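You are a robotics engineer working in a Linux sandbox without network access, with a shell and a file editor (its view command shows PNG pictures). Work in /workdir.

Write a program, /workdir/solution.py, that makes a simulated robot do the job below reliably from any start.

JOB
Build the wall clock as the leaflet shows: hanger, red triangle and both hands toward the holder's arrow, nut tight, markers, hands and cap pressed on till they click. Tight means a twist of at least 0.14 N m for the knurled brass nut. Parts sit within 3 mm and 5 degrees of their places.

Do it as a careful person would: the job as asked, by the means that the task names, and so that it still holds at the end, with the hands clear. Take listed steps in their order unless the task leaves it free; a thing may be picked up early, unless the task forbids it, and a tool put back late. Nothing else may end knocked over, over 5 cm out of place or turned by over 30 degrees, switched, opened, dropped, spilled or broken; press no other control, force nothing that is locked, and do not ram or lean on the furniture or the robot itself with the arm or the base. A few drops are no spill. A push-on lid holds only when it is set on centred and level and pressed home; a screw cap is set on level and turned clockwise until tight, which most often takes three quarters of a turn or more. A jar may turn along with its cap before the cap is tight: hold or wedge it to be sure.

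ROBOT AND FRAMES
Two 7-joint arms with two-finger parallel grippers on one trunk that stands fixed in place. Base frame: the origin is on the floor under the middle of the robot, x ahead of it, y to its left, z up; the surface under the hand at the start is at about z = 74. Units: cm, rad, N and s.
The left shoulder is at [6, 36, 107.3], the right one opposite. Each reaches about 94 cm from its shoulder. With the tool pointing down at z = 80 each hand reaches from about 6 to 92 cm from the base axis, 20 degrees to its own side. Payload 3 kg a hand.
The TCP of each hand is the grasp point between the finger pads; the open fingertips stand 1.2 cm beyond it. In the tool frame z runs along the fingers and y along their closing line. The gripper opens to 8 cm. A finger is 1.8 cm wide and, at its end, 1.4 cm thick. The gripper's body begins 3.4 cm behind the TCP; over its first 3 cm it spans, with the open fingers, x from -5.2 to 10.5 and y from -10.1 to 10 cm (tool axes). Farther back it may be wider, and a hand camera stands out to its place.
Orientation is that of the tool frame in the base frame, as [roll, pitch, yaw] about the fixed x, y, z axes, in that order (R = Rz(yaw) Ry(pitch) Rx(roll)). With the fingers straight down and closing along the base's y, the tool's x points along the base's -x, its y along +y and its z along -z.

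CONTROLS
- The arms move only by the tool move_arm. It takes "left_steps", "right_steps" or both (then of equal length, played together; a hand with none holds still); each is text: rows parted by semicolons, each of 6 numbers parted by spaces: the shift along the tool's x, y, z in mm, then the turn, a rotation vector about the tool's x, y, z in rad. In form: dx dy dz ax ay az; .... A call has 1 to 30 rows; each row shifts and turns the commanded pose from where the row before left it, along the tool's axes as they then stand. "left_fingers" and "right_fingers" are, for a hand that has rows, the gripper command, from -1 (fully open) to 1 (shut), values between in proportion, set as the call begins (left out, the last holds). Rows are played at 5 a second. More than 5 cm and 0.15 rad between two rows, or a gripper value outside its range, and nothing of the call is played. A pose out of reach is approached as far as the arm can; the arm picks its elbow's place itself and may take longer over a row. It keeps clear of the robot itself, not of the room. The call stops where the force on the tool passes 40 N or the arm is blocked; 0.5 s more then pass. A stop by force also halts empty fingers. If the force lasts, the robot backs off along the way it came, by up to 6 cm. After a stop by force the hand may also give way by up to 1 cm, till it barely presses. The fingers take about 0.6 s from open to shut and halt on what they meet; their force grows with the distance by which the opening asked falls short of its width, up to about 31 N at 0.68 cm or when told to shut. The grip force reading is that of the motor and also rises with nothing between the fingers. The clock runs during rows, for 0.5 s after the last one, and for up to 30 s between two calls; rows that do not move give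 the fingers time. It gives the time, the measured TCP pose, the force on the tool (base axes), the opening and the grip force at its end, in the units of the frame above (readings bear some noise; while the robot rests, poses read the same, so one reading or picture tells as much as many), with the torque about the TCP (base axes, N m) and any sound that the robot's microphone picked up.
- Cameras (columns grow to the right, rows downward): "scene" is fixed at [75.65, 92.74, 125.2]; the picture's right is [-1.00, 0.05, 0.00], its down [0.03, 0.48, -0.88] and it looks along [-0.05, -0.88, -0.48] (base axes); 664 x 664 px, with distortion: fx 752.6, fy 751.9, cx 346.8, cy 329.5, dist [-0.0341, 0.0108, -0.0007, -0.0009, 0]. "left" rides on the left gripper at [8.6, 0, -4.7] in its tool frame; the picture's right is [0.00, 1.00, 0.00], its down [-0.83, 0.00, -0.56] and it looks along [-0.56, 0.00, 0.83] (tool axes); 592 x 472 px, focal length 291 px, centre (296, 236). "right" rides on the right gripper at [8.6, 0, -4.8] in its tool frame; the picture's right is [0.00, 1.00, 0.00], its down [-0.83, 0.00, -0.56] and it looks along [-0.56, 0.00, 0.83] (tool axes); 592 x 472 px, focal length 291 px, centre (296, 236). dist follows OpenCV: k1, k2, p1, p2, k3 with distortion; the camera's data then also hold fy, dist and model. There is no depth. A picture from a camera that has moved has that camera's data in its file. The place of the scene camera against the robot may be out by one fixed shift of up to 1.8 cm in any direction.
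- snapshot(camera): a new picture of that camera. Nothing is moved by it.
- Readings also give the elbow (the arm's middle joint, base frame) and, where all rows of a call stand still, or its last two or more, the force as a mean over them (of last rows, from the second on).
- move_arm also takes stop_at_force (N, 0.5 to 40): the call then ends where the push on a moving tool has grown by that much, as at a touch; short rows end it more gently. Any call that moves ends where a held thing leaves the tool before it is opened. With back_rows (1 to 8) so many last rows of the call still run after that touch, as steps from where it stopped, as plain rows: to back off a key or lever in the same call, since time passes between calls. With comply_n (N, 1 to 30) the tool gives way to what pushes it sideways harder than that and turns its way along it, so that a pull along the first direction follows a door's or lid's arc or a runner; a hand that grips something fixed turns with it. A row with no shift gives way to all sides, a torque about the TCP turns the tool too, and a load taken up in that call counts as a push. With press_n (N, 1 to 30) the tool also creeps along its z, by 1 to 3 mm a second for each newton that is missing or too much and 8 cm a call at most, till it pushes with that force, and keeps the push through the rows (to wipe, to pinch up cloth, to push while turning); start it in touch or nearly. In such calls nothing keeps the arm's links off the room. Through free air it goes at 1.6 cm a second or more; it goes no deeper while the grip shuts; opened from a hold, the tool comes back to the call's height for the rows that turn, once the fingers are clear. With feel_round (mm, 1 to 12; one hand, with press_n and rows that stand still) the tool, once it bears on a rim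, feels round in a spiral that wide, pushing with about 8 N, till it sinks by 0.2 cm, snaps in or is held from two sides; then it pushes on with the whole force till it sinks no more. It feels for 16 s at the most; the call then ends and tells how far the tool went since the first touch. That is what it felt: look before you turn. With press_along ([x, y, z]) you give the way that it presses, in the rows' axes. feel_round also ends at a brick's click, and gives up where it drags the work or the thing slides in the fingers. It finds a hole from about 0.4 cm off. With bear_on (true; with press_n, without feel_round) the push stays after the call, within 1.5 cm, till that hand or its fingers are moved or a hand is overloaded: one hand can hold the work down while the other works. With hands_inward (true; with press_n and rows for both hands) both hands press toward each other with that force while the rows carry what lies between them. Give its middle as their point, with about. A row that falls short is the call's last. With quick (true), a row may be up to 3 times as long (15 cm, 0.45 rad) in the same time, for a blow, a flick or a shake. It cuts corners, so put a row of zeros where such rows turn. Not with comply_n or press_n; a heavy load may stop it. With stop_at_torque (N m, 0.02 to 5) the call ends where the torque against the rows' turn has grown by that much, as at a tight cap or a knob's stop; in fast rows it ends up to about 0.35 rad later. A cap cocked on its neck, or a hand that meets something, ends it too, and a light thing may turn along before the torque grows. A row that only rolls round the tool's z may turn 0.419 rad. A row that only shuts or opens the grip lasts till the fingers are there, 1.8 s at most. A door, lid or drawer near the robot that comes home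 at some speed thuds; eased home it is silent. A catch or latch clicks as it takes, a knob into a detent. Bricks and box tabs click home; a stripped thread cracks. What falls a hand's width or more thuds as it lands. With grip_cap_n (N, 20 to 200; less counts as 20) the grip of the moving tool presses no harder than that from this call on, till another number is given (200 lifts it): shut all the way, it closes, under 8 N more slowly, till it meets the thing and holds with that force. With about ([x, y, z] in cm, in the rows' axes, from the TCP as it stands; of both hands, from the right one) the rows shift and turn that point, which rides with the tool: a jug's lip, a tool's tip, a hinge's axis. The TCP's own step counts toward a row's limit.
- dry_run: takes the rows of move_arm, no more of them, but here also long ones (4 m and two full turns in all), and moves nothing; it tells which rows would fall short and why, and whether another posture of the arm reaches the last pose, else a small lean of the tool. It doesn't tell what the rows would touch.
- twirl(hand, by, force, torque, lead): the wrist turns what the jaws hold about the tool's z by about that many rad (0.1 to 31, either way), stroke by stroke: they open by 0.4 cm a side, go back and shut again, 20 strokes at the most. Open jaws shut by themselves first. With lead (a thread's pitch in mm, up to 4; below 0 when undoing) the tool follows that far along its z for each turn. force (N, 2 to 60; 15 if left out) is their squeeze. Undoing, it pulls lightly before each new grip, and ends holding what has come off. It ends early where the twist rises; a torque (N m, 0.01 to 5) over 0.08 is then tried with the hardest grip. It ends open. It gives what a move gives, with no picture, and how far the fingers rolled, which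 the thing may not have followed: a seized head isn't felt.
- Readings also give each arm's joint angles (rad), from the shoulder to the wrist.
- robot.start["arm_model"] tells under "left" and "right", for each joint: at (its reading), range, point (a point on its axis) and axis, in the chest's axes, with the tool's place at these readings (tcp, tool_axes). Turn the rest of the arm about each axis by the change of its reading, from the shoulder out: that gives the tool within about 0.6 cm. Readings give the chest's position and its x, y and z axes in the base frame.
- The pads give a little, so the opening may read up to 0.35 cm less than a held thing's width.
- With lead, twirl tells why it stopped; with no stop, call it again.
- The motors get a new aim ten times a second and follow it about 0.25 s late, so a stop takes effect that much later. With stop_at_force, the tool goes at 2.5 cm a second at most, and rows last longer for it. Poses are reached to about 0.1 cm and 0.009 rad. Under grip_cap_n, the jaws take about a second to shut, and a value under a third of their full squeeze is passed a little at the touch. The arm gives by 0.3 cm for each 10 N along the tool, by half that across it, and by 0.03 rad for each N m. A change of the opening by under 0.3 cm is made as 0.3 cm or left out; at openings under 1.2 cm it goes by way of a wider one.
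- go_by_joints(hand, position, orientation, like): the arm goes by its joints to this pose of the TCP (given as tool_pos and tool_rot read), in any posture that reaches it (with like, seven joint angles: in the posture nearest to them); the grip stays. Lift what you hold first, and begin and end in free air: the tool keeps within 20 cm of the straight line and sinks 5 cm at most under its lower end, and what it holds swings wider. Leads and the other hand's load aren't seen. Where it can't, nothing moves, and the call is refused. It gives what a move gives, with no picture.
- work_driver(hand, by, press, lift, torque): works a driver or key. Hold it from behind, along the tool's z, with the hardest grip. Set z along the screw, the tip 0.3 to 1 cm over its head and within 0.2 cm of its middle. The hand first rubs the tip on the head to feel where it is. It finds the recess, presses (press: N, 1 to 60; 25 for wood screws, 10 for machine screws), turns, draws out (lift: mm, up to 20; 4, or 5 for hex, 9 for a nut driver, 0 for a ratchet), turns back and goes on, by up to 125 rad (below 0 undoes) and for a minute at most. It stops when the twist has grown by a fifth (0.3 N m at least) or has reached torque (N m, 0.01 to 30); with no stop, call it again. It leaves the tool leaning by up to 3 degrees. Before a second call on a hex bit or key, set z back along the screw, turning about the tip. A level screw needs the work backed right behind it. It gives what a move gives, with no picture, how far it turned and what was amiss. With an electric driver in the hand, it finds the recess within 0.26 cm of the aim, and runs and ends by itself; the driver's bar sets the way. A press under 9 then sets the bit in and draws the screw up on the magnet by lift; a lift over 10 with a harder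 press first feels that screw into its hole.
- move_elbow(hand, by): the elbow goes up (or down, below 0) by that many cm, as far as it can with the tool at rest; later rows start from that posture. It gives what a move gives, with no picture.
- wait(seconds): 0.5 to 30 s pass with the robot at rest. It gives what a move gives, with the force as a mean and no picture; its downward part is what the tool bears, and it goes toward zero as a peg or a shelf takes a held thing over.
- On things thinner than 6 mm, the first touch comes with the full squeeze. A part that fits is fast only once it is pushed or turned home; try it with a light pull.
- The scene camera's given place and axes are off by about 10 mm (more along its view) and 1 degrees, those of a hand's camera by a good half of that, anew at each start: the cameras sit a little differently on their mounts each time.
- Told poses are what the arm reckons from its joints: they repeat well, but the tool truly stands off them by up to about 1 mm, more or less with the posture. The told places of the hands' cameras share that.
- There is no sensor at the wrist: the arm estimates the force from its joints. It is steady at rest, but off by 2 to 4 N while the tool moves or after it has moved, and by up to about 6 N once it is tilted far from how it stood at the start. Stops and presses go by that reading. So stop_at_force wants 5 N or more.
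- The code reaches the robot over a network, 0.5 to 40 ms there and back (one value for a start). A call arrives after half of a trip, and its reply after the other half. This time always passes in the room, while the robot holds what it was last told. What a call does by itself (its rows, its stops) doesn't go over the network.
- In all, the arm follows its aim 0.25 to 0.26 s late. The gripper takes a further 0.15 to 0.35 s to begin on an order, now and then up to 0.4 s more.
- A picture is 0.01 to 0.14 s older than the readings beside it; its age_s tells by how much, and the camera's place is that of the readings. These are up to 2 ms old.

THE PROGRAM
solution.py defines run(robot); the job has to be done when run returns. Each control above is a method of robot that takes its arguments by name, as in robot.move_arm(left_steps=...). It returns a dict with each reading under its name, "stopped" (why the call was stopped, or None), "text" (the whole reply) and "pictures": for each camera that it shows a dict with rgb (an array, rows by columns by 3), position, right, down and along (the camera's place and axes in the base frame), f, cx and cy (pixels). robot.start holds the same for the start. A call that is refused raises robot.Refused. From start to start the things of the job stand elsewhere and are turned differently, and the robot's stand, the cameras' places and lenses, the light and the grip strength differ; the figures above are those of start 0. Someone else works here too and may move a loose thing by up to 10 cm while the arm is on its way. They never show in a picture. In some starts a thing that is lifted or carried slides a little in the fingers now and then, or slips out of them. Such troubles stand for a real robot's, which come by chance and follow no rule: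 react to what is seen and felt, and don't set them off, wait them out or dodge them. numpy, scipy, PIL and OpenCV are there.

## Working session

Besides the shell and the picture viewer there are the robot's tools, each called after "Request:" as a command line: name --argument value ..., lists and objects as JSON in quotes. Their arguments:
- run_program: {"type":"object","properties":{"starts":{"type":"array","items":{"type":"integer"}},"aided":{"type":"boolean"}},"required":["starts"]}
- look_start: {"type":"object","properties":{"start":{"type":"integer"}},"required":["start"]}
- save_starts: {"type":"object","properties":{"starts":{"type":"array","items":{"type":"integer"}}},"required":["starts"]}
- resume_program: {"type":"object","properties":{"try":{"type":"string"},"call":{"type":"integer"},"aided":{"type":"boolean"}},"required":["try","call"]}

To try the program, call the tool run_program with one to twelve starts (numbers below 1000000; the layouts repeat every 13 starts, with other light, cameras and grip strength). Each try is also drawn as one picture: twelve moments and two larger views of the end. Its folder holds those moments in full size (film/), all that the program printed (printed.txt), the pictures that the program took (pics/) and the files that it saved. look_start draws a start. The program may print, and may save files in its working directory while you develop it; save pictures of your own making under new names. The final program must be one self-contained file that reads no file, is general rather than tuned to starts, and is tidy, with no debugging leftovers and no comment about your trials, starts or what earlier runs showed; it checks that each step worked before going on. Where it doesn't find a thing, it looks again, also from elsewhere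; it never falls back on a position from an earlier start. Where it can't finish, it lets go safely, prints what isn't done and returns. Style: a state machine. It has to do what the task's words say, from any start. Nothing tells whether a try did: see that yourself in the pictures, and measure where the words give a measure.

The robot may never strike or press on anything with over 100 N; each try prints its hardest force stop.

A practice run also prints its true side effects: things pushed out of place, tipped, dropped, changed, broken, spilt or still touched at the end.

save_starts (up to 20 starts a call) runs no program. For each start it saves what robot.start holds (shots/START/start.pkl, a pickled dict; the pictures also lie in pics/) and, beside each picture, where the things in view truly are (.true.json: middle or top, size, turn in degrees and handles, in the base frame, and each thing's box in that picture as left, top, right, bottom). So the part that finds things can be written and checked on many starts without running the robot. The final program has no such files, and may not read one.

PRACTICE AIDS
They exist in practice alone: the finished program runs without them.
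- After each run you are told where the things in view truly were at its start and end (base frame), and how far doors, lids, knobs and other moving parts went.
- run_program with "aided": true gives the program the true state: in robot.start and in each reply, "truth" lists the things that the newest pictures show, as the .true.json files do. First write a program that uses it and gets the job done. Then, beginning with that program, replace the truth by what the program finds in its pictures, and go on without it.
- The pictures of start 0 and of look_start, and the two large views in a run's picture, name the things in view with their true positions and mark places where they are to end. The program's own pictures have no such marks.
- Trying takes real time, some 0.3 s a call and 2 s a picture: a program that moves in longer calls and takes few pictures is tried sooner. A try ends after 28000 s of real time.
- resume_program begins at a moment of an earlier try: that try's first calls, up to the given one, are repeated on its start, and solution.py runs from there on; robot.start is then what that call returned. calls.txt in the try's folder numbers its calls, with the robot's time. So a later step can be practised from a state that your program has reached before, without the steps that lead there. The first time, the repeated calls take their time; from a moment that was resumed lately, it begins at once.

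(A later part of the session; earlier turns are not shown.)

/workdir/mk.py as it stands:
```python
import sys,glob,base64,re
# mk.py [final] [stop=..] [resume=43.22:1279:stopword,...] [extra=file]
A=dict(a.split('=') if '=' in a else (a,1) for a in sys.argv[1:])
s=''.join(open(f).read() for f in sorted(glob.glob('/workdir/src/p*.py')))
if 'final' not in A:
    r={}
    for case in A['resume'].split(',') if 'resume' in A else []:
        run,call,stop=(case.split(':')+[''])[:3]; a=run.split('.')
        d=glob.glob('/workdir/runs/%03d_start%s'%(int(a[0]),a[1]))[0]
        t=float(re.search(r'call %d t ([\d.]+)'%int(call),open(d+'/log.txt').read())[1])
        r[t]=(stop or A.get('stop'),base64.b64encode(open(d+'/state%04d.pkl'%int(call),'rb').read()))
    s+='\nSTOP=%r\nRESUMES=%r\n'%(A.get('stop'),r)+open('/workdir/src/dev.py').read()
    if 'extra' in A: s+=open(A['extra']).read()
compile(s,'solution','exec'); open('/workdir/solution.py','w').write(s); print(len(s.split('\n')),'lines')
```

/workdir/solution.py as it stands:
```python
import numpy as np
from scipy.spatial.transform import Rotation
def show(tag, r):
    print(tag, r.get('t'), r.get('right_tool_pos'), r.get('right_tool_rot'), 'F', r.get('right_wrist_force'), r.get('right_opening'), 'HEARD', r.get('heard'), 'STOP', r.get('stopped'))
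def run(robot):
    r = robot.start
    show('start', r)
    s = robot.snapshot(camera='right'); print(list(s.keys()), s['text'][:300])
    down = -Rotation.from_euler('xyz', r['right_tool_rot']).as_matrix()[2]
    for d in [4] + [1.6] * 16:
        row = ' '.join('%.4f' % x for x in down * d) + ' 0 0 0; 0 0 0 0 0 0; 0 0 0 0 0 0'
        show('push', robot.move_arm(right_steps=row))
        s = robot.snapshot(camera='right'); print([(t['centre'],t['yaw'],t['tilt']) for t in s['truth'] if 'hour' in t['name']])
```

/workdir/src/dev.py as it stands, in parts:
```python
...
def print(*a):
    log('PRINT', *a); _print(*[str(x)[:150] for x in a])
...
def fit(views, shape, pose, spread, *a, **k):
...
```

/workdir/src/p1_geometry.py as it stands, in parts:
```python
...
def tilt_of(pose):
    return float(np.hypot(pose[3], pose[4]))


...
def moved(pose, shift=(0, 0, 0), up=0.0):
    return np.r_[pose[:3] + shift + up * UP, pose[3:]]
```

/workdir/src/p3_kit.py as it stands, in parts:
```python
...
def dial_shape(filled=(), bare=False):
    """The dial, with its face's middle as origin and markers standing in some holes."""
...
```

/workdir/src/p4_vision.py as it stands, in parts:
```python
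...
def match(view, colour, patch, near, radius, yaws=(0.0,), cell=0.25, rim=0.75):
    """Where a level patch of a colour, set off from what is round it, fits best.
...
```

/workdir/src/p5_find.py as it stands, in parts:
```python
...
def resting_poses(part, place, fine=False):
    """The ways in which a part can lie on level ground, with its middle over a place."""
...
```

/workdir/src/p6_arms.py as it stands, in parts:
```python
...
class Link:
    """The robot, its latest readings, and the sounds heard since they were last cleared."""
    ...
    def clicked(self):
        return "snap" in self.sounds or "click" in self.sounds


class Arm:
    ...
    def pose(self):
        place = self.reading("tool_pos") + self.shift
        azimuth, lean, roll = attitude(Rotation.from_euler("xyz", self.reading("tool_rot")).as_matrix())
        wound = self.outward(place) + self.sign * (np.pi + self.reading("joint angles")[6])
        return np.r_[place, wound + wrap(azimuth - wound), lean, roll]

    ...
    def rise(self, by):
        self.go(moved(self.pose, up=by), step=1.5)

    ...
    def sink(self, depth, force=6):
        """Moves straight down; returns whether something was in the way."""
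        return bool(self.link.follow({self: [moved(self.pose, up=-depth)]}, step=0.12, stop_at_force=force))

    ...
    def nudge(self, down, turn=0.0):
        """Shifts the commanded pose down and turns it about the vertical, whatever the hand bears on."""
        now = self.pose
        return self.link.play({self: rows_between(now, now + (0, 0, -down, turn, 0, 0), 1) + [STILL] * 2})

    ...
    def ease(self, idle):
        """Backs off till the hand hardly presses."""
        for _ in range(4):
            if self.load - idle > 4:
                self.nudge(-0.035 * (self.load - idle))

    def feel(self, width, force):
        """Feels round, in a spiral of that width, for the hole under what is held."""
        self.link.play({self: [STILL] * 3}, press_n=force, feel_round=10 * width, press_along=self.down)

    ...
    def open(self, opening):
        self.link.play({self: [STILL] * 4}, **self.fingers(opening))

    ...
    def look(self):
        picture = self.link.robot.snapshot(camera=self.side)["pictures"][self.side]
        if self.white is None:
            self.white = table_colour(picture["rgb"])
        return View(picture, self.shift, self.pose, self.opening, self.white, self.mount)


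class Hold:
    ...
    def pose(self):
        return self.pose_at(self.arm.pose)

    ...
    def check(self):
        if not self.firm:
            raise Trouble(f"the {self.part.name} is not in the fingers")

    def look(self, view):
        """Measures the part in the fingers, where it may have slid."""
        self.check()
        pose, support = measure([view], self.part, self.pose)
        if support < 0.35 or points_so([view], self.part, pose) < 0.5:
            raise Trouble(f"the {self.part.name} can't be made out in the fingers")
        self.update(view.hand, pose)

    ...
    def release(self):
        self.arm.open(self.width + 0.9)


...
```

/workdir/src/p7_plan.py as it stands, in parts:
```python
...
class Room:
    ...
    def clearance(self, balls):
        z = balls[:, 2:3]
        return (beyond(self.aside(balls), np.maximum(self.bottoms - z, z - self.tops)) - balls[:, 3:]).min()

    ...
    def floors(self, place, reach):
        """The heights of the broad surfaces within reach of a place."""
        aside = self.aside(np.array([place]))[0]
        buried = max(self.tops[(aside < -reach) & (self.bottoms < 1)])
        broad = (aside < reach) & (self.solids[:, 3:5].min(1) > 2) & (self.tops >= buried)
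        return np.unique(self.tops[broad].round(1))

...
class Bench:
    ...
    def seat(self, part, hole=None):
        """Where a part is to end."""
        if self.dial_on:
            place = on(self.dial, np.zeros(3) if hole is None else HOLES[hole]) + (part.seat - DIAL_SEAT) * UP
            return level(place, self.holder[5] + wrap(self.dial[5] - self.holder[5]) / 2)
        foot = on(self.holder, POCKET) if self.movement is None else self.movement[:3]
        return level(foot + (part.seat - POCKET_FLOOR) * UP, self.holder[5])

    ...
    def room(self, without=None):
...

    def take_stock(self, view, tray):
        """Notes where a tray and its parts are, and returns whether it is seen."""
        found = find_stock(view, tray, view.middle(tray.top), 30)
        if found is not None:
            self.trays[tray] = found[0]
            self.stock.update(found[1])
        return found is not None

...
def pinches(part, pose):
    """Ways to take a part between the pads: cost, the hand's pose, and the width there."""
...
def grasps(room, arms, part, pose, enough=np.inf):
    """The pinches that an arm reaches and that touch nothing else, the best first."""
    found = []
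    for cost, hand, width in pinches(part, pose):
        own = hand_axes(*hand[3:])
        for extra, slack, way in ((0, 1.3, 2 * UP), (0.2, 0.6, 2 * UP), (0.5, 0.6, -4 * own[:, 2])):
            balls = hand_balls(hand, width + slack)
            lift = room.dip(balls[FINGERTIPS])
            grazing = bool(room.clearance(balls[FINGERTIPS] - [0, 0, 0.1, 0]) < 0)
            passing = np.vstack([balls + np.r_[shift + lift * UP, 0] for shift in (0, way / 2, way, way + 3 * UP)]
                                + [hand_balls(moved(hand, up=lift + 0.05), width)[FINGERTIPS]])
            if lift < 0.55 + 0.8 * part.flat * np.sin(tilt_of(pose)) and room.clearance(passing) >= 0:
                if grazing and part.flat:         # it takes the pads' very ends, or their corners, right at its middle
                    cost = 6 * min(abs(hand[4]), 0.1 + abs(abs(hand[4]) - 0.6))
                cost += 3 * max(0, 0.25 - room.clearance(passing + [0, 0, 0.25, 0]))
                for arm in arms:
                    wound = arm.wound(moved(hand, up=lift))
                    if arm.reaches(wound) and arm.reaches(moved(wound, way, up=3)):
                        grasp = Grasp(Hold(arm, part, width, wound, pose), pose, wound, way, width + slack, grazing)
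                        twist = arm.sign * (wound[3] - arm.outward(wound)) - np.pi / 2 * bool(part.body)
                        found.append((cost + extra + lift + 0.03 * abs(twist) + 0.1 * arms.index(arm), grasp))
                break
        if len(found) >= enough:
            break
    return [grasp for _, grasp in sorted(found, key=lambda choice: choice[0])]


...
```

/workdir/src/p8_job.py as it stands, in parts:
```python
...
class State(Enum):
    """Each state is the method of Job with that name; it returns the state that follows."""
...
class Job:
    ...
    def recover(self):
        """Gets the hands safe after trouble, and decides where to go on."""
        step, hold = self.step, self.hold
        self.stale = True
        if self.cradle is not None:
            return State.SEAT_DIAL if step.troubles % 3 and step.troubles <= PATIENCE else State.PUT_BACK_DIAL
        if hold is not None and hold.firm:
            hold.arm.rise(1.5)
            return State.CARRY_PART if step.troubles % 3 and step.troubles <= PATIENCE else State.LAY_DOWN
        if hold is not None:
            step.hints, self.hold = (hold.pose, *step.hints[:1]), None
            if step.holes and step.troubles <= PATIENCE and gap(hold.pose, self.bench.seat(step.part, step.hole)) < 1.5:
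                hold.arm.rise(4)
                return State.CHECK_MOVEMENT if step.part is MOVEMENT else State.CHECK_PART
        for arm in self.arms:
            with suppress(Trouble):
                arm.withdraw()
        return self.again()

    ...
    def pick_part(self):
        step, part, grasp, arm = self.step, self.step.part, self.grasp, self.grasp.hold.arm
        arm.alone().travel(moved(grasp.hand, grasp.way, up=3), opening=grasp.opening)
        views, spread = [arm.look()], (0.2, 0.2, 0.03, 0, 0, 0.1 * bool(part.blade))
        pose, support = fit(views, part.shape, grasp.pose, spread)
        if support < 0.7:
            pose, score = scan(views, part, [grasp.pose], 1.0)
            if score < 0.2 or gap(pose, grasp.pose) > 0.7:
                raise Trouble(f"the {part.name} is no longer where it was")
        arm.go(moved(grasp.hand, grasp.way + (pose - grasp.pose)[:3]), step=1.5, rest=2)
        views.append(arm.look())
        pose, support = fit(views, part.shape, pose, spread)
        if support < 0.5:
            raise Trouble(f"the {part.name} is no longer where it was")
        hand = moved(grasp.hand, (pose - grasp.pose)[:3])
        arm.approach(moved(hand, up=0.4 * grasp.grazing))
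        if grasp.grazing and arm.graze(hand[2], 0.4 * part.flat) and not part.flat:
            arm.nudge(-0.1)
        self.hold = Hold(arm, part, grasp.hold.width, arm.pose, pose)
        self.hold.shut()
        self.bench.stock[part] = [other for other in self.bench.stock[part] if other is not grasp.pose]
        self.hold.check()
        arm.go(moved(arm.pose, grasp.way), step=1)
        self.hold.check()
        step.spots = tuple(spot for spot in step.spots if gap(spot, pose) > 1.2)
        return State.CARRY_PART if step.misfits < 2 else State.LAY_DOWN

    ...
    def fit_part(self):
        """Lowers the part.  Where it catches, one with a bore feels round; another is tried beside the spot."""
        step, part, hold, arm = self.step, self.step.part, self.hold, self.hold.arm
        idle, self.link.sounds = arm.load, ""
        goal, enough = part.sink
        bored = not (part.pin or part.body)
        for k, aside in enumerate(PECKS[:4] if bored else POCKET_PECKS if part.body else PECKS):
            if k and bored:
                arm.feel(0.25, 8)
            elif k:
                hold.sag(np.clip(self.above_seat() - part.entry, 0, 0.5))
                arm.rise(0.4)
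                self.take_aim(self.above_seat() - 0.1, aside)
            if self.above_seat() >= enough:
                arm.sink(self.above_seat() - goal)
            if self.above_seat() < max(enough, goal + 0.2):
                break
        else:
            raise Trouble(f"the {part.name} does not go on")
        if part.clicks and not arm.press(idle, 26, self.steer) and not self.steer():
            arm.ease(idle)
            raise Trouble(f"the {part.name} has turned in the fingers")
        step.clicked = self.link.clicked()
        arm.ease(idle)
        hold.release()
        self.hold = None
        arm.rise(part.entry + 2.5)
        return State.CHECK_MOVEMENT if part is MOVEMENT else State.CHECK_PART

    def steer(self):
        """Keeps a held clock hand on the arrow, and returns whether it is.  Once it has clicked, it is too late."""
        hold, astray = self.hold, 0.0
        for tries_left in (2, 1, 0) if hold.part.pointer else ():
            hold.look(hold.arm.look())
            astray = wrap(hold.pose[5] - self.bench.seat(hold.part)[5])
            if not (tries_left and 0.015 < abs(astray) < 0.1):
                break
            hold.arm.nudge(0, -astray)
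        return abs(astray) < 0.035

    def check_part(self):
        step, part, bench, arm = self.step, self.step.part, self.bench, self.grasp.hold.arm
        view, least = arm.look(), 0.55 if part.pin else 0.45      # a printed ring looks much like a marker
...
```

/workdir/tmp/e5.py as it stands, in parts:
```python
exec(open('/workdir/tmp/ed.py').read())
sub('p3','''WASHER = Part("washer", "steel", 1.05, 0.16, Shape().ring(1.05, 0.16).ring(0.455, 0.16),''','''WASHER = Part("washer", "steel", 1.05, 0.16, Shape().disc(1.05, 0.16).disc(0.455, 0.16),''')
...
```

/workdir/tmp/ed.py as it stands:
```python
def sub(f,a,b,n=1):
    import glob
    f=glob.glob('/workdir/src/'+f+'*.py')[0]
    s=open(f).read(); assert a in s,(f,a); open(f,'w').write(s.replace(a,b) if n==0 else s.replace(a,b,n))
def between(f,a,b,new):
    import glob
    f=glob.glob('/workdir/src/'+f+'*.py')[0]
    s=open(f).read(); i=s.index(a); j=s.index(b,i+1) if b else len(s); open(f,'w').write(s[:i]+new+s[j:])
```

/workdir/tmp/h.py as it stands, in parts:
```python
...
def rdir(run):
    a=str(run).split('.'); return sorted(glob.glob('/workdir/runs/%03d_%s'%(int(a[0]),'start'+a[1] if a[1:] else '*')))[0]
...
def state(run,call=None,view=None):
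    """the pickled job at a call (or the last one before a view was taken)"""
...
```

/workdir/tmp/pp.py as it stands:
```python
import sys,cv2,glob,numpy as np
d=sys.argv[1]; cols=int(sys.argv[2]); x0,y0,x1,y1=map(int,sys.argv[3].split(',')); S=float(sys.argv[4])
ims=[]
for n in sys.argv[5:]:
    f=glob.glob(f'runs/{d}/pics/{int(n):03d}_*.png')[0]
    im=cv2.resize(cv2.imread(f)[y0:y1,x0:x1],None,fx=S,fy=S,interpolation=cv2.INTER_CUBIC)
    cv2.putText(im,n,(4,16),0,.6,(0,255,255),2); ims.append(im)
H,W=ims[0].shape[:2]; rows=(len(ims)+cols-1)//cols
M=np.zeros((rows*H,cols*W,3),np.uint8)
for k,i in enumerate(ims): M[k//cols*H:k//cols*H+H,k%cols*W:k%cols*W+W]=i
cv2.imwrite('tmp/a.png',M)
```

```bash
cd /workdir && cat src/p4*.py
```

```text
# ------------------------------------------------------------------------------------- vision

CAMERA = np.array([8.6, 0.0, -4.72])                      # nominal mount, in the tool frame
CAMERA_AXES = rotation(0, -0.5974, 0) @ rotation(0, 0, np.pi / 2)
PAD_EDGES = [((0.709, 0.75, 1.094), (0.709, 0.25, 1.094)),            # y counts from the pad's face
             ((0.915, 0.94, -0.35), (0.915, 0.94, 0.65)),
             ((-0.65, 0.801, -0.613), (0.6, 0.801, -0.613)),
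             ((-0.863, 0.25, -0.559), (-0.863, 0.65, -0.559))]

# Hue (degrees), saturation and brightness, once the table has been made neutral and 1 bright.
COLOURS = {
    "wood": ((18, 52), (0.24, 1.0), (0.45, 9)),
    "red": ((-22, 14), (0.3, 1.0), (0.3, 9)),
    "orange": ((12, 31), (0.62, 1.0), (0.3, 9)),
    "brass": ((31, 56), (0.56, 1.0), (0.25, 9)),
    "steel": ((-999, 999), (0.0, 0.3), (0.4, 1.5)),
    "white": ((-999, 999), (0.0, 0.2), (0.75, 9)),
    "black": ((-999, 999), (0.0, 0.45), (0.0, 0.5)),
    "blue": ((175, 270), (0.25, 1.0), (0.1, 9)),
}


def likeness(rgb, colour):
    """How much each pixel is of a colour, from 0 to 1."""
    hue, saturation, value = np.moveaxis(cv2.cvtColor(rgb, cv2.COLOR_RGB2HSV), -1, 0)
    channels = ((hue + 60) % 360 - 60, saturation, value)
    share = 1.0
    for x, (low, high), soft in zip(channels, COLOURS[colour], (5, 0.08, 0.15)):
        share = share * np.clip(1 + np.minimum(x - low, high - x) / soft, 0, 1)
    return share.astype(np.float32)


def table_colour(rgb):
    """The colour of the table, which fills most of an overview."""
    pixels = rgb[:280:3, ::3].reshape(-1, 3).astype(np.float32) + 1
    colour = np.median(pixels, 0)
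    for _ in range(3):
        stray = np.ptp(pixels / colour, axis=1) + 0.3 * np.abs((pixels / colour).mean(1) - 1)
        colour = np.median(pixels[stray < np.median(stray)], 0)
    return colour.astype(np.float32)


class View:
    """A hand camera's picture, with the camera's place corrected by its mount error."""

    def __init__(self, picture, shift, hand, opening, white, mount):
        self.rgb, self.white = np.asarray(picture["rgb"], np.float32) / white, white
        self.hand, self.opening = hand, opening
        self.focal = picture["f"]
        self.centre = np.array([picture["cx"], picture["cy"]]) - 0.5
        self.told_eye = picture["position"] + shift
        u, _, vt = np.linalg.svd(np.array([picture["right"], picture["down"], picture["along"]]).T)
        self.told_axes = u @ vt
        self.offset = (self.told_eye - hand[:3]) @ hand_axes(*hand[3:])
        self.set_mount(mount)
        self.free = self._beside_fingers()

    def set_mount(self, mount):
        self.eye = self.told_eye + self.told_axes @ mount[:3]
        self.axes = self.told_axes @ rotation(*mount[3:6])

    def _beside_fingers(self):
        free = np.zeros(self.rgb.shape[:2], np.uint8)
        free[3:(432 if self.opening > 3.5 else -3), 3:-3] = 1
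        pad = [(x, y, z) for x in (-1.0, 1.0) for y in (0.03, 1.5) for z in (-0.7, 1.25)]
        link = [(x, y, z) for x in (-1.2, 1.3) for y, z in ((0.2, -0.5), (1.5, -0.3), (1.5, -3.4), (4.0, -3.4))]
        return self._blanked(free, [self.from_tool((np.array(body) + [0, self.opening / 2, 0]) * [1, side, 1])
                                    for side in (1, -1) for body in (pad, link)])

    def _blanked(self, free, bodies):
        for corners in bodies:
            cv2.fillConvexPoly(free, cv2.convexHull(np.round(self.project(corners)).astype(np.int32)), 0)
        return free

    def without(self, bodies):
        """The same view, blind to some convex bodies that are given by their corners."""
        view = copy(self)
        view.free = self._blanked(self.free.copy(), bodies)
        return view

    def from_tool(self, points):
        """Base frame places of tool frame points, as the told camera place has them."""
        return (np.asarray(points) - self.offset) @ CAMERA_AXES @ self.told_axes.T + self.told_eye

    def project(self, points):
        seen = (points - self.eye) @ self.axes
        return seen[..., :2] / np.maximum(seen[..., 2:], 0.1) * self.focal + self.centre

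    def cast(self, pixel, z):
        """Where the ray of a pixel meets a level plane."""
        ray = self.axes @ np.r_[(pixel - self.centre) / self.focal, 1.0]
        return self.eye + ray * (z - self.eye[2]) / ray[2]

    def middle(self, z):
        """The middle of what a view straight down shows beyond the fingers, at a height."""
        return self.cast(self.centre - [0, 50], z)

    def scale(self, place):
        """Pixels per cm at a place."""
        return self.focal / max((place[:3] - self.eye) @ self.axes[:, 2], 1.0)

    def sample(self, pixels, image=None):
        pixels = np.asarray(pixels, np.float32)
        return cv2.remap(self.rgb if image is None else image, pixels, None, cv2.INTER_LINEAR)

    def sees(self, pixels):
        return self.sample(pixels[None], self.free)[0] > 0 if len(pixels) else np.zeros(0, bool)

    def share(self, points, colour):
        """How much the points that are in view are of a colour."""
        pixels = self.project(np.asarray(points))
        pixels = pixels[self.sees(pixels)]
        return float(likeness(self.sample(pixels[None]), colour).mean()) if len(pixels) else 0.0

    def across(self, points, tangents):
        """Pixels of edge points, and the picture's directions across the edges."""
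        pixels = self.project(points)
        along = self.project(points + 0.01 * tangents) - pixels
        normals = np.c_[-along[:, 1], along[:, 0]]
        return pixels, normals / np.maximum(np.linalg.norm(normals, axis=1, keepdims=True), 1e-9)

    def edges(self, pixels, normals, reach, tint=None):
        """The strongest edge within reach of each pixel, and whether there is one."""
        steps = np.arange(-reach - 2, reach + 2.01, 0.5)
        along = np.c_[normals[:, 1], -normals[:, 0]][:, None]
        line = pixels[:, None] + steps[None, :, None] * normals[:, None]
        profile = sum(self.sample(line + k * along) for k in (-0.8, 0, 0.8)) / 3
        slope = 2 * gaussian_filter1d(profile, 1.5, axis=1, order=1)
        strength = np.linalg.norm(slope, axis=2) if tint is None else -slope @ np.array(tint)
        best = np.argmax(strength[:, 4:-4], 1) + 4
        before, peak, after = (strength[np.arange(len(best)), best + k] for k in (-1, 0, 1))
        bend = np.minimum(before - 2 * peak + after, -1e-9)
        found = (peak >= before) & (peak >= after) & (peak > 0.025)
        offset = steps[best] + 0.25 * np.clip((before - after) / bend, -1, 1)
        return pixels + offset[:, None] * normals, found


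def visible_outline(view, shape, pose):
    """A shape's edge points that the view shows: in its frame, as pixels, and their normals."""
    axes = thing_axes(pose)
    points, tangents = shape.outline((view.eye - pose[:3]) @ axes)
    pixels, normals = view.across(points @ axes.T + pose[:3], tangents @ axes.T)
    seen = view.sees(pixels)
    return points[seen], pixels[seen], normals[seen]


def level_grid(middle, span, cell):
    grid = np.arange(-span, span + 1) * cell
    return np.dstack([*np.meshgrid(middle[0] + grid, middle[1] + grid), np.full((len(grid),) * 2, middle[2])])


def match(view, colour, patch, near, radius, yaws=(0.0,), cell=0.25, rim=0.75):
    """Where a level patch of a colour, set off from what is round it, fits best.

    Returns the pose and a score from 0 (no contrast) to 1.
    """
    half = int((np.linalg.norm(patch, axis=1).max() + rim) / cell) + 1
    plane = level_grid(near, int(radius / cell) + half, cell)
    pixels = view.project(plane)
    plan = likeness(view.sample(pixels), colour) * view.sample(pixels, view.free)
    brush = cv2.getStructuringElement(cv2.MORPH_ELLIPSE, (2 * round(rim / cell) + 1,) * 2)
    best = (level(near), -1.0)
    for yaw in yaws:
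        inside = np.zeros((2 * half + 1,) * 2, np.float32)
        corners = np.array(patch)[:, :2] @ rotation(0, 0, yaw)[:2, :2].T / cell + half
        cv2.fillPoly(inside, [np.round(16 * corners).astype(np.int32)], 1.0, shift=4)
        around = cv2.dilate(inside, brush) - inside
        scores = cv2.matchTemplate(plan, inside / inside.sum() - around / around.sum(), cv2.TM_CCORR)
        _, score, _, (column, row) = cv2.minMaxLoc(scores)
        if score > best[1]:
            best = (level(plane[row + half, column + half], yaw), score)
    return best


def slopes(rgb, blur):
    """How steeply the colour changes along each of eight directions."""
    dy, dx = np.gradient(cv2.GaussianBlur(rgb, (0, 0), blur), axis=(0, 1))
    return np.array([np.linalg.norm(dx * np.cos(a) + dy * np.sin(a), axis=2) for a in np.arange(8) * np.pi / 8])


def paler(rgb, width):
    """How much each pixel belongs to a narrow thing that is paler than its ground, from 0 to 1."""
    pale = cv2.GaussianBlur(rgb.min(2), (0, 0), 0.8) + 0.02
    ground = cv2.morphologyEx(pale, cv2.MORPH_OPEN, np.ones((width, width), np.uint8))
    return np.clip((pale / ground - 1.1) / 0.15, 0, 1)


class Plan:
    """A view laid on a level plane, for trying a part's outline at all shifts at once."""

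    def __init__(self, view, part, middle, reach, cell, extent):
        self.eye, self.part, self.middle, self.cell, self.extent = view.eye, part, middle, cell, extent
        self.margin = int((1.5 * extent + 1.5) / cell)
        pixels = view.project(level_grid(middle, reach + self.margin, cell))
        rgb, free = view.sample(pixels), view.sample(pixels, view.free).astype(np.float32)
        sharp = slopes(rgb, 0.8)
        edges = np.clip(1.6 * (sharp - np.maximum(np.roll(sharp, 4, 0), slopes(rgb, 2.5))) / (sharp + 0.012), 0, 1)
        colour = likeness(rgb, part.colour) * (paler(rgb, int(2.5 / cell)) if part.colour == "white" else 1)
        maps = np.array([*(edges * free), colour * free, free], np.float32)
        self.maps = sliding_window_view(maps, (2 * reach + 1,) * 2, axis=(1, 2))

    def laid(self, points):
        share = (self.middle[2] - self.eye[2]) / (points[:, 2:] - self.eye[2])
        return (self.eye + share * (points - self.eye) - self.middle)[:, :2] / self.cell + self.margin

    def means(self, layers, spots, groups):
        """For each group of spots, and each shift, the mean of a map under them."""
        columns, rows = np.clip(np.round(spots).astype(int), 0, 2 * self.margin).T
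        total, seen = (np.tensordot(groups.astype(np.float32), self.maps[k, rows, columns], 1) for k in (layers, -1))
        return total / np.maximum(seen, 0.7 * groups.sum(1, dtype=np.float32)[:, None, None])

    def scores(self, pose):
        """The colour and the edges of all directions have to fit; one straight edge is no sign."""
        points, tangents = self.part.shape.outline((self.eye - pose[:3]) @ thing_axes(pose))
        near, skin = points[:, 0] <= self.extent, self.part.skin[self.part.skin[:, 0] <= self.extent]
        spots = self.laid(on(pose, points[near]))
        along = self.laid(on(pose, (points + 0.01 * tangents)[near])) - spots
        across = np.round(np.arctan2(along[:, 0], -along[:, 1]) * 8 / np.pi).astype(int) % 8
        halves = (across - np.arange(0, 8, 2)[:, None]) % 8 < 4
        edges = self.means(across, spots, halves[halves.sum(1) > 5]).min(0, initial=len(points) > 10)
        colour = self.means(-2, self.laid(on(pose, skin)), np.ones((1, len(skin))))[0]
        return edges * np.minimum(1, 1.4 * colour)


def rank(views, part, poses, radius, extent=None):
    """Shifts each of some poses near each other, by up to a radius, to where its edges and colour fit best.

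    What stands out farther than extent is left out.  Returns (pose, score from 0 to 1), the best first.
    """
    middle = np.mean([on(pose, part.skin).mean(0) for pose in poses], 0)
    cell = 1 / min(views[0].scale(middle), 16)
    reach = int(radius / cell) + 1
    plans = [Plan(view, part, middle, reach, cell, extent or part.extent + 0.05) for view in views]
    found = []
    for pose in poses:
        _, score, _, corner = cv2.minMaxLoc(np.mean([plan.scores(pose) for plan in plans], 0))
        found.append((moved(pose, np.r_[(np.array(corner) - reach) * cell, 0]), score))
    return sorted(found, key=lambda candidate: -candidate[1])


def scan(views, part, poses, radius):
    return rank(views, part, poses, radius)[0]


def snap(view, shape, pose, radius):
    """Shifts a pose, by up to a radius, to where its outline lies on the most edges."""
    _, pixels, normals = visible_outline(view, shape, pose)
    if len(pixels) < 8:
        return pose
    smooth = cv2.GaussianBlur(view.rgb, (0, 0), 0.8)
    reach = max(2, int(radius * view.scale(pose)))
    shifts = np.mgrid[-reach:reach + 1, -reach:reach + 1].reshape(2, -1).T
    shifts = shifts[np.linalg.norm(shifts, axis=1) <= reach]
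    spots = pixels[None] + shifts[:, None]
    slope = view.sample(spots + 0.7 * normals, smooth) - view.sample(spots - 0.7 * normals, smooth)
    score = np.sqrt(np.linalg.norm(slope, axis=2)).mean(1)
    return moved(pose, view.cast(view.project(pose[:3]) + shifts[np.argmax(score)], pose[2]) - pose[:3])


def softened(misses, width):
    """Misses shrunk beyond a width, so that stray edges weigh little in a least squares fit."""
    return np.sign(misses) * width * np.sqrt(np.log1p((misses / width) ** 2))


def fit(views, shape, pose, spread, reach=(4, 2.5, 1.5, 1.5)):
    """Lays a shape's outline on the edges in some views.

    spread tells how far each number of the pose may be off (0 holds it).  Returns the pose
    and the share of the outline that was found.
    """
    start, spread = np.array(pose, float), np.array(spread, float)
    loose = spread > 0
    numbers, support = start.copy(), 0.0
    for pixels_off in reach:
        sightings, expected = [], 0
        for view in views:
            points, pixels, normals = visible_outline(view, shape, numbers)
            if len(points):
                grain = max(1.0, view.scale(start) / 20)      # from close by, half a millimetre counts as a pixel
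                edge, found = view.edges(pixels, normals, pixels_off * grain, shape.tint)
                sightings.append((view, points[found], edge[found], normals[found] / grain))
                expected += len(points)
        if sum(len(sighting[1]) for sighting in sightings) < 10:
            return start, 0.0

        def misses(change):
            numbers[loose] = start[loose] + change * spread[loose]
            off = np.concatenate([((view.project(on(numbers, points)) - edge) * normals).sum(1)
                                  for view, points, edge, normals in sightings])
            return np.r_[softened(off, max(0.7, pixels_off / 2.5)), change]

        result = least_squares(misses, (numbers - start)[loose] / spread[loose], xtol=1e-4, ftol=1e-4)
        support = np.count_nonzero(np.abs(misses(result.x)[:-loose.sum()]) < 0.73) / expected
    return numbers, support
```

```bash
cd /workdir && cat > tmp/e.py <<'E'
exec(open('/workdir/tmp/ed.py').read())
sub('p7','''            if lift < 0.55 + 0.8 * part.flat * np.sin(tilt_of(pose)) and room.clearance(passing) >= 0:''',
'''            if lift < most_lift and room.clearance(passing) >= 0:''')
sub('p7','''    found = []
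    for cost, hand, width in pinches(part, pose):''','''    found, most_lift = [], max(0.55, part.bite - part.height + 0.3) + 0.8 * part.flat * np.sin(tilt_of(pose))
    for cost, hand, width in pinches(part, pose):''')
sub('p7','''    def take_stock(self, view, tray):''','''    def dial_height(self, view):
        spread = (0.2, 0.2, 0.5, 0.003, 0.003, 0.03)
        return fit([view], dial_shape(self.filled), self.dial, spread, (12,) + ROUGH)[0][2]

    def take_stock(self, view, tray):''')
sub('p6','''    def feel(self, width, force):''','''    def tug(self, by):
        """Pulls little by little till the hand has come up by so much."""
        goal = self.pose[2] + by
        for _ in range(20):
            if self.pose[2] < goal:
                self.nudge(-0.15)

    def feel(self, width, force):''')
sub('p8','''        if hold is not None and hold.firm:
            hold.arm.rise(1.5)''','''        if hold is not None and hold.firm:
            if self.holds_fast():
                return self.let_go(True)
            hold.arm.rise(1.5)''')
sub('p8','''        self.hold.check()
        arm.go(moved(arm.pose, grasp.way), step=1)''','''        self.hold.check()
        if self.holds_fast():
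            return self.let_go(True)
        arm.go(moved(arm.pose, grasp.way), step=1)''')
between('p8','''        step.clicked = self.link.clicked()''','''    def steer(self):''','''        arm.ease(idle)
        return self.let_go(self.link.clicked() or self.holds_fast())

    def holds_fast(self):
        """Tries a part on its seat with a light pull, as a click may go unheard.  Home, it takes the dial along."""
        hold, arm, bench = self.hold, self.hold.arm, self.bench
        if not hold.part.clicks or np.linalg.norm((hold.pose - bench.seat(hold.part))[:3]) > 0.6:
            return False
        hand, dial = arm.pose[2], bench.dial_height(arm.look())
        arm.tug(0.3)
        hand, dial = arm.pose[2] - hand, bench.dial_height(arm.look()) - dial
        arm.sink(hand + 0.1)
        return dial > hand / 2

    def let_go(self, clicked):
        hold, self.step.clicked = self.hold, clicked
        hold.release()
        self.hold = None
        hold.arm.rise(hold.part.entry + 2.5)
        return State.CHECK_MOVEMENT if hold.part is MOVEMENT else State.CHECK_PART

''')
E
python tmp/e.py; grep -n "STATE.*hand\|STATE.* cap" runs/073_start111/log.txt
cat > tmp/deaf.py <<'E'
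_play = Link.play
_MODE = {'deaf': False, 'weak': False}
def play(self, rows, **o):
    r = _play(self, rows, **o)
    if _MODE['deaf']: self.sounds = ''
    return r
Link.play = play
_press = Arm.press
def press(self, idle, limit, ready=lambda: True):
    return _press(self, idle, 3 if _MODE['weak'] else limit, ready)
Arm.press = press
def HOOK(job, name):
    step = job.step
    _MODE['deaf'] = step.part is not None and step.part.clicks
    _MODE['weak'] = _MODE['deaf'] and step.troubles == 0
E
python mk.py resume=73.111:702: extra=tmp/deaf.py 2>&1 | tail -1
```

```text
1225:STATE find_part hour hand call 700 t 1122.5
1229:STATE pick_part hour hand call 702 t 1128.5
1240:STATE carry_part hour hand call 709 t 1140.4
1257:STATE fit_part hour hand call 715 t 1147.9
1289:STATE check_part hour hand call 730 t 1165.9
1295:STATE find_part minute hand call 731 t 1165.9
1298:STATE pick_part minute hand call 732 t 1165.9
1309:STATE carry_part minute hand call 739 t 1178.7
1326:STATE fit_part minute hand call 745 t 1187.2
1353:STATE check_part minute hand call 758 t 1201.7
1359:STATE find_part cap call 759 t 1201.7
1362:STATE pick_part cap call 760 t 1201.7
1373:STATE carry_part cap call 767 t 1214.4
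1386:STATE fit_part cap call 773 t 1223.4
1395:STATE check_part cap call 780 t 1233.1
2494 lines
```

Request:
resume_program --try "073_start111" --call 702 --aided true

```text
start 111: the program ran to its end; ended at 1425 s after 227 calls; force stops 0; side effects: none; picture: runs/076_start111/film.png
truly, at the start (base frame, cm): clock movement middle [85.5, 40.0, 77.4], turned -2.0 degrees; red rubber spacer middle [85.2, -5.8, 75.8], turned -86.0 degrees; blue resin dial middle [68.3, 45.7, 80.5], turned -63.0 degrees; steel washer middle [85.5, -11.8, 75.7], turned -86.0 degrees; knurled brass nut middle [85.9, -17.8, 75.2], turned -86.0 degrees; large gold marker middle [66.3, -3.9, 75.6], turned -93.0 degrees; large gold marker middle [66.0, -8.1, 75.6], turned -93.0 degrees; large gold marker middle [70.7, -4.2, 75.6], turned -93.0 degrees; large gold marker middle [70.4, -8.4, 75.6], turned -93.0 degrees; small white marker middle [65.8, -12.3, 75.6], turned -93.0 degrees; small white marker middle [65.6, -16.5, 75.6], turned -93.0 degrees; small white marker middle [65.3, -20.7, 75.6], turned -93.0 degrees; small white marker middle [65.1, -24.9, 75.6], turned -93.0 degrees; small white marker middle [70.2, -12.6, 75.6], turned -93.0 degrees; small white marker middle [70.0, -16.7, 75.6], turned -93.0 degrees; small white marker middle [69.7, -20.9, 75.6], turned -93.0 degrees
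truly, at the end (base frame, cm): blue resin dial middle [72.9, 15.0, 77.8], turned -91.0 degrees; knurled brass nut middle [73.0, 15.0, 78.9], turned -112.0 degrees; large gold marker middle [80.7, 14.9, 78.5], turned -59.0 degrees; large gold marker middle [72.8, 7.2, 78.5], turned -86.0 degrees; large gold marker middle [73.0, 22.8, 78.5], turned -55.0 degrees; large gold marker middle [65.1, 15.0, 78.5], turned -78.0 degrees; small white marker middle [79.7, 18.8, 78.5], turned -72.0 degrees; small white marker middle [79.6, 11.0, 78.5], turned -63.0 degrees; small white marker middle [76.7, 8.2, 78.5], turned -72.0 degrees; small white marker middle [66.2, 18.9, 78.5], turned -60.0 degrees; small white marker middle [76.9, 21.7, 78.5], turned -69.0 degrees; small white marker middle [69.1, 21.7, 78.5], turned -61.0 degrees; small white marker middle [68.9, 8.2, 78.5], turned -68.0 degrees; small white marker middle [66.1, 11.1, 78.5], turned -66.0 degrees; short hour hand middle [74.8, 15.0, 79.8], turned -91.0 degrees; long minute hand middle [75.8, 15.0, 80.7], turned -91.0 degrees
hour hand: the hour hand is not down on its seat
minute hand: the minute hand is not down on its seat
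cap: the cap is not down on its seat
the clock is built
```

```bash
cd /workdir && grep "STATE\|PRINT\|dial_height\|HEARD\|STOP" runs/076_start111/log.txt | cut -c1-170
```

```text
STATE pick_part hour hand call 702 t 1128.5
STATE carry_part hour hand call 709 t 1140.8
STATE fit_part hour hand call 715 t 1148.2
   FIT dial_height [164] [73.1  14.85  4.36  0.01 -0.04 -0.51] d [-0.02 -0.    0.01 -0.02 -0.01  0.08] 0.90 T nut [73.1, 14.9, 78.9] -112.0 0
   FIT dial_height [165] [73.09 14.85  4.38  0.04 -0.02 -0.54] d [-0.02 -0.    0.03  0.    0.01  0.05] 0.90 T nut [73.1, 14.9, 78.9] -112.0 0
STATE check_part hour hand call 729 t 1165.1
PRINT hour hand: the hour hand is not down on its seat
STATE recover hour hand call 730 t 1165.1
STATE find_part hour hand call 731 t 1167.2
STATE pick_part hour hand call 733 t 1173.9
   FIT dial_height [169] [73.1  14.87  4.35  0.06 -0.08 -0.37] d [ 0.    0.03 -0.01  0.   -0.03  0.13] 0.89 T spacer [73.0, 14.9, 77.1] -75.0 0
   FIT dial_height [170] [73.08 14.86  4.33  0.04 -0.1  -0.37] d [-0.01  0.01 -0.04 -0.02 -0.06  0.13] 0.88 T spacer [73.0, 14.9, 77.1] -75.0 0
STATE carry_part hour hand call 745 t 1189.7
STATE fit_part hour hand call 751 t 1194.4
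   #752 l 22 [73.24 14.9   7.75] F [1.6 0.1 0.1] tz -0.07 op 1.29 29.4 stop_at_force=6 STOP stopped in row 18 (left hand): the force on the tool changed by as much as was
   #753 l 3 [73.42 15.1   7.18] F [ 1.6  0.5 -0.4] tz -0.12 op 1.29 29.6 press_n=8 feel_round=2.5 STOP stopped in row 3 (left hand): it sank and bears again, or is held f
   #763 l 3 [73.39 15.06  7.  ] F [-5.7  3.9 15.9] tz 0.05 op 1.29 30.3 HEARD snap
   FIT dial_height [183] [73.13 15.01  4.34  0.02 -0.05 -0.35] d [ 0.06  0.14 -0.02 -0.02 -0.06  0.03] 0.89 T spacer [73.1, 15.0, 77.1] -75.0 0
   FIT dial_height [184] [73.14 15.03  4.72 -0.14  0.4  -0.36] d [ 0.07  0.16  0.37 -0.18  0.39  0.02] 0.90 T spacer [73.1, 15.0, 77.5] -75.0 1
STATE check_part hour hand call 784 t 1230.9
STATE find_part minute hand call 785 t 1230.9
STATE pick_part minute hand call 790 t 1244.9
STATE carry_part minute hand call 797 t 1255.1
STATE fit_part minute hand call 803 t 1263.5
   FIT dial_height [193] [73.13 15.02  4.37  0.02 -0.04 -0.5 ] d [-0.01  0.    0.01 -0.02  0.01  0.  ] 0.90 T spacer [73.1, 15.0, 77.1] -75.0 0
   FIT dial_height [194] [73.12 15.01  4.36  0.02 -0.03 -0.5 ] d [-0.01 -0.    0.   -0.02  0.01 -0.  ] 0.91 T spacer [73.1, 15.0, 77.1] -75.0 0
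STATE check_part minute hand call 817 t 1279.3
PRINT minute hand: the minute hand is not down on its seat
STATE recover minute hand call 818 t 1279.3
STATE find_part minute hand call 819 t 1281.4
STATE pick_part minute hand call 821 t 1287.9
   FIT dial_height [198] [73.12 15.    4.34  0.03 -0.07 -0.34] d [-0.02 -0.03 -0.02 -0.03 -0.03  0.15] 0.87 T nut [73.1, 15.1, 78.9] -112.0 0
   FIT dial_height [199] [73.12 15.01  4.34  0.05 -0.04 -0.37] d [-0.02 -0.01 -0.02 -0.01 -0.01  0.12] 0.85 T nut [73.1, 15.1, 78.9] -112.0 0
STATE carry_part minute hand call 834 t 1305.1
STATE fit_part minute hand call 840 t 1309.7
   #849 l 3 [73.2  15.02  7.9 ] F [-2.8  4.3 16.3] tz 0.15 op 1.29 30.3 HEARD snap
   FIT dial_height [212] [72.96 14.97  4.35  0.04 -0.02 -0.42] d [-0.13 -0.04  0.01 -0.01 -0.05 -0.03] 0.91 T spacer [72.9, 15.0, 77.1] -75.0 0
   FIT dial_height [213] [72.95 14.94  4.69  0.24  0.05 -0.37] d [-0.14 -0.07  0.35  0.19  0.02  0.02] 0.90 T spacer [72.9, 15.0, 77.5] -75.0 0
STATE check_part minute hand call 872 t 1339.1
STATE find_part cap call 873 t 1339.1
STATE pick_part cap call 878 t 1352.6
STATE carry_part cap call 885 t 1362.4
STATE fit_part cap call 891 t 1371.4
   FIT dial_height [220] [72.97 14.93  4.37  0.07 -0.06 -0.56] d [-0.   -0.02  0.   -0.   -0.02 -0.01] 0.89 T spacer [72.9, 14.9, 77.1] -75.0 0
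   FIT dial_height [221] [72.99 14.95  4.36  0.08 -0.04 -0.55] d [ 0.02 -0.01 -0.01  0.01  0.   -0.  ] 0.92 T spacer [72.9, 14.9, 77.1] -75.0 0
   #903 r 4 [72.86 14.91  8.74] F [ 0.4  2.3 -0.3] tz 0.0 op 2.2 0.0 right=0.45 HEARD snap
STATE check_part cap call 904 t 1386.3
PRINT cap: the cap is not down on its seat
STATE recover cap call 905 t 1386.3
STATE find_part cap call 906 t 1388.3
STATE pick_part cap call 907 t 1388.3
   FIT dial_height [225] [72.96 14.94  4.37  0.09 -0.09 -0.54] d [-0.01  0.02 -0.01  0.02 -0.04  0.01] 0.89 T spacer [72.9, 15.0, 77.1] -75.0 0
   FIT dial_height [226] [73.   14.97  4.84 -0.08 -0.12 -0.61] d [ 0.03  0.05  0.46 -0.15 -0.07 -0.06] 0.90 T spacer [72.9, 15.0, 77.6] -75.0 0
STATE check_part cap call 922 t 1407.5
STATE inspect last inspection call 923 t 1407.5
PRINT the clock is built
```

```bash
cd /workdir && cat > tmp/e.py <<'E'
exec(open('/workdir/tmp/ed.py').read())
between('p8','''    def let_go(self, clicked):''','''    def steer(self):''','''    def let_go(self, fast):
        hold = self.hold
        hold.release()
        self.hold, self.step.clicked = None, fast or self.link.clicked()
        hold.arm.rise(hold.part.entry + 2.5)
        return State.CHECK_MOVEMENT if hold.part is MOVEMENT else State.CHECK_PART

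''')
E
python tmp/e.py; grep "STATE find_part" runs/073_start111/log.txt | awk '{print $3,$4,$5,$6}' | tr '\n' ';'; nproc
cat > tmp/reg.py <<'E'
exec(open('/workdir/tmp/h.py').read())
import re,collections
from multiprocessing import Pool
calls={}
for l in open(rdir('73.111')+'/log.txt'):
    m=re.match(r'STATE find_part (.*) call (\d+)',l)
    if m: calls[m[1]]=int(m[2])
def work(a):
    name,seed=a
    job=state('73.111',call=calls[name]); part=job.step.part; b=job.bench
    b.stock[part]=[]; room=b.room(); rng=np.random.default_rng(seed); out=[]
    while len(out)<10:
        place=np.array([rng.uniform(61,86),rng.uniform(-25,32),0.])
        floor=room.floors(place,0.01)[-1]; place[2]=floor
        poses=resting_poses(part,place); tilts=sorted({round(tilt_of(p),2) for p in poses}); t=rng.choice(tilts)
        poses=[p for p in poses if round(tilt_of(p),2)==t]; pose=poses[rng.integers(len(poses))]
        hull=on(pose,part.hull)
        if hull[:,2].min()<floor-0.05 or room.clearance(np.c_[hull+[0,0,0.06],np.zeros(len(hull))])<0: continue
        if floor<4 and b.dial_on and gap(pose,b.dial)<9.5: continue
        g=grasps(room,job.arms,part,pose,1)
        out.append((name,round(floor,1),t,bool(g),pose[:2].round(1)))
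    return out
with Pool(4) as p: R=sum(p.map(work,[(n,s) for n in calls for s in range(6)],1),[])
C=collections.defaultdict(list)
for n,f,t,g,xy in R: C[n,t].append((g,f,xy))
for k,v in C.items(): print(k[0],k[1],'%d/%d'%(sum(g for g,_,_ in v),len(v)),' '.join('%s@%s,%s'%(f,*xy) for g,f,xy in v if not g)[:200])
E
time python tmp/reg.py
```

```text
movement call 51 t;red spacer call 104;washer call 218 t;nut call 237 t;gold marker call 374;gold marker call 397;gold marker call 415;gold marker call 434;white marker call 486;white marker call 508;white marker call 526;white marker call 544;white marker call 563;white marker call 581;white marker call 599;white marker call 617;hour hand call 700;minute hand call 731;cap call 759 t;2multiprocessing.pool.RemoteTraceback: 
"""
Traceback (most recent call last):
  File "/workdir/tmp/reg.py", line 14, in work
    floor=room.floors(place,0.01)[-1]; place[2]=floor
          ~~~~~~~~~~~~~~~~~~~~~~~^^^^
IndexError: index -1 is out of bounds for axis 0 with size 0
"""

The above exception was the direct cause of the following exception:

Traceback (most recent call last):
  File "/workdir/tmp/reg.py", line 23, in <module>
    with Pool(4) as p: R=sum(p.map(work,[(n,s) for n in calls for s in range(6)],1),[])
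                             ~~~~~^^^^^^^^^^^^^^^^^^^^^^^^^^^^^^^^^^^^^^^^^^^^^^^^^
IndexError: index -1 is out of bounds for axis 0 with size 0

real	1m22.610s
user	2m39.923s
sys	0m0.120s
```

```bash
cd /workdir && sed -i 's/floor=room.floors(place,0.01)\[-1\]/floor=np.r_[0,room.floors(place,0.01)][-1]/; s/Pool(4)/Pool(2)/; s/range(6)/range(5)/' tmp/reg.py && time python tmp/reg.py
```

```text
movement 0.2 11/11 
movement 0.45 28/28 
movement 0.0 11/11 
red spacer 1.1 12/12 
red spacer 0.0 6/7 0.8@85.3,-8.0
red spacer 0.35 10/10 
red spacer 1.57 11/11 
red spacer 0.7 10/10 
washer 0.0 17/19 0.8@85.3,-8.0 0.0@84.2,3.0
washer 0.6 15/19 0.9@83.8,9.6 0.9@85.6,14.1 0.9@83.3,19.2 0.9@66.5,22.3
washer 0.3 9/12 0.0@84.1,1.9 0.9@83.1,13.8 0.9@83.3,10.0
nut 0.0 15/17 0.9@83.1,13.7 0.0@81.7,3.4
nut 1.57 31/33 0.9@82.3,8.4 0.0@84.3,2.2
gold marker 1.57 16/19 0.0@68.8,-1.3 0.9@78.3,23.8 0.8@85.1,-3.8
gold marker 3.14 10/12 0.9@85.5,14.1 0.9@82.3,8.8
gold marker 0.0 6/6 
gold marker 0.72 12/13 0.9@83.2,8.0
white marker 2.36 15/18 0.9@82.5,11.6 0.0@73.1,-15.6 0.8@85.3,-3.8
white marker 0.0 5/5 
white marker 1.57 11/14 0.0@82.0,-1.3 0.0@61.4,18.4 4.5@68.8,19.7
white marker 3.14 4/6 0.9@85.5,14.1 0.9@85.0,16.3
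white marker 0.96 6/7 0.9@83.2,8.0
hour hand 1.57 15/17 0.9@79.1,4.6 0.9@82.5,11.5
hour hand 3.14 8/15 0.9@84.4,21.5 0.9@85.5,14.1 0.8@84.7,-7.2 4.4@71.8,13.1 0.0@73.0,-15.9 0.9@66.5,22.3 4.4@71.8,20.0
hour hand 0.0 15/18 0.9@85.0,16.3 0.9@83.3,8.4 0.9@84.6,12.9
minute hand 1.57 14/16 0.9@79.1,4.6 0.9@82.5,11.5
minute hand 3.14 9/16 0.9@84.4,21.5 0.9@85.5,14.1 0.8@84.7,-7.2 4.4@71.8,13.1 0.0@73.0,-15.9 0.9@66.5,22.3 4.4@71.8,20.0
minute hand 0.0 16/18 0.9@85.0,16.3 0.9@84.6,12.9
cap 2.7 9/14 4.4@76.4,16.6 4.4@77.3,9.9 4.4@77.4,14.1 4.4@79.5,15.9 0.8@85.7,-3.7
cap 0.0 10/11 0.0@63.1,-11.5
cap 2.25 7/10 0.0@68.8,-1.2 0.9@62.9,12.9 4.4@70.2,20.3
cap 1.57 4/7 0.0@84.6,2.0 0.9@83.6,13.6 0.9@82.4,6.4
cap 3.14 7/8 0.9@83.3,19.2
real	1m20.716s
user	2m37.721s
sys	0m0.105s
```

```bash
cd /workdir && cat runs/072_start111/printed.txt; ls runs/072_start111/pics | grep png | sort -n | sed -n '30,110p' | tr '\n' ' '; grep "STATE.*dial" runs/073_start111/log.txt
```

```text
movement: the movement does not go on
movement: the movement does not go on
dial: the dial does not lie level where it should
dial: the dial does not lie level where it should
the clock is built
083_left.png 085_left.png 092_left.png 095_left.png 099_left.png 104_left.png 108_left.png 113_left.png 117_left.png 122_left.png 126_left.png 131_left.png 135_left.png 139_left.png 144_left.png 150_left.png 153_left.png 157_left.png 161_left.png 166_left.png 170_left.png 175_left.png 179_left.png 183_left.png 188_left.png 192_left.png 196_left.png 201_left.png 207_left.png 209_left.png 214_left.png 218_left.png 222_left.png 227_left.png 233_left.png 235_left.png 239_right.png 243_right.png 245_right.png 252_right.png 254_right.png 261_right.png 264_left.png 266_left.png 271_right.png 280_left.png 283_left.png 284_right.png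 288_left.png 289_right.png 292_left.png 293_right.png 295_left.png 296_right.png 298_left.png 299_right.png 301_left.png 302_right.png 304_left.png 305_right.png 307_left.png 308_right.png 310_left.png 311_right.png 313_left.png 314_right.png 317_left.png 318_right.png 320_left.png 321_right.png 323_left.png 324_right.png 326_left.png 327_right.png 329_left.png 330_right.png 335_left.png 338_left.png 342_right.png 345_left.png 346_right.png STATE lift_dial dial call 125 t 211.0
STATE seat_dial dial call 147 t 264.2
STATE check_dial dial call 171 t 289.4
STATE turn_dial dial call 174 t 296.6
STATE check_dial dial call 215 t 353.8
STATE check_dial aligning the dial call 293 t 527.2
```

```bash
cd /workdir && python tmp/pp.py 072_start111 4 0,0,592,472 0.62 283 284 288 289 292 293 295 296 298 299 301 302 304 305 307 308 310 311 313 314
```

```text
(no output)
```

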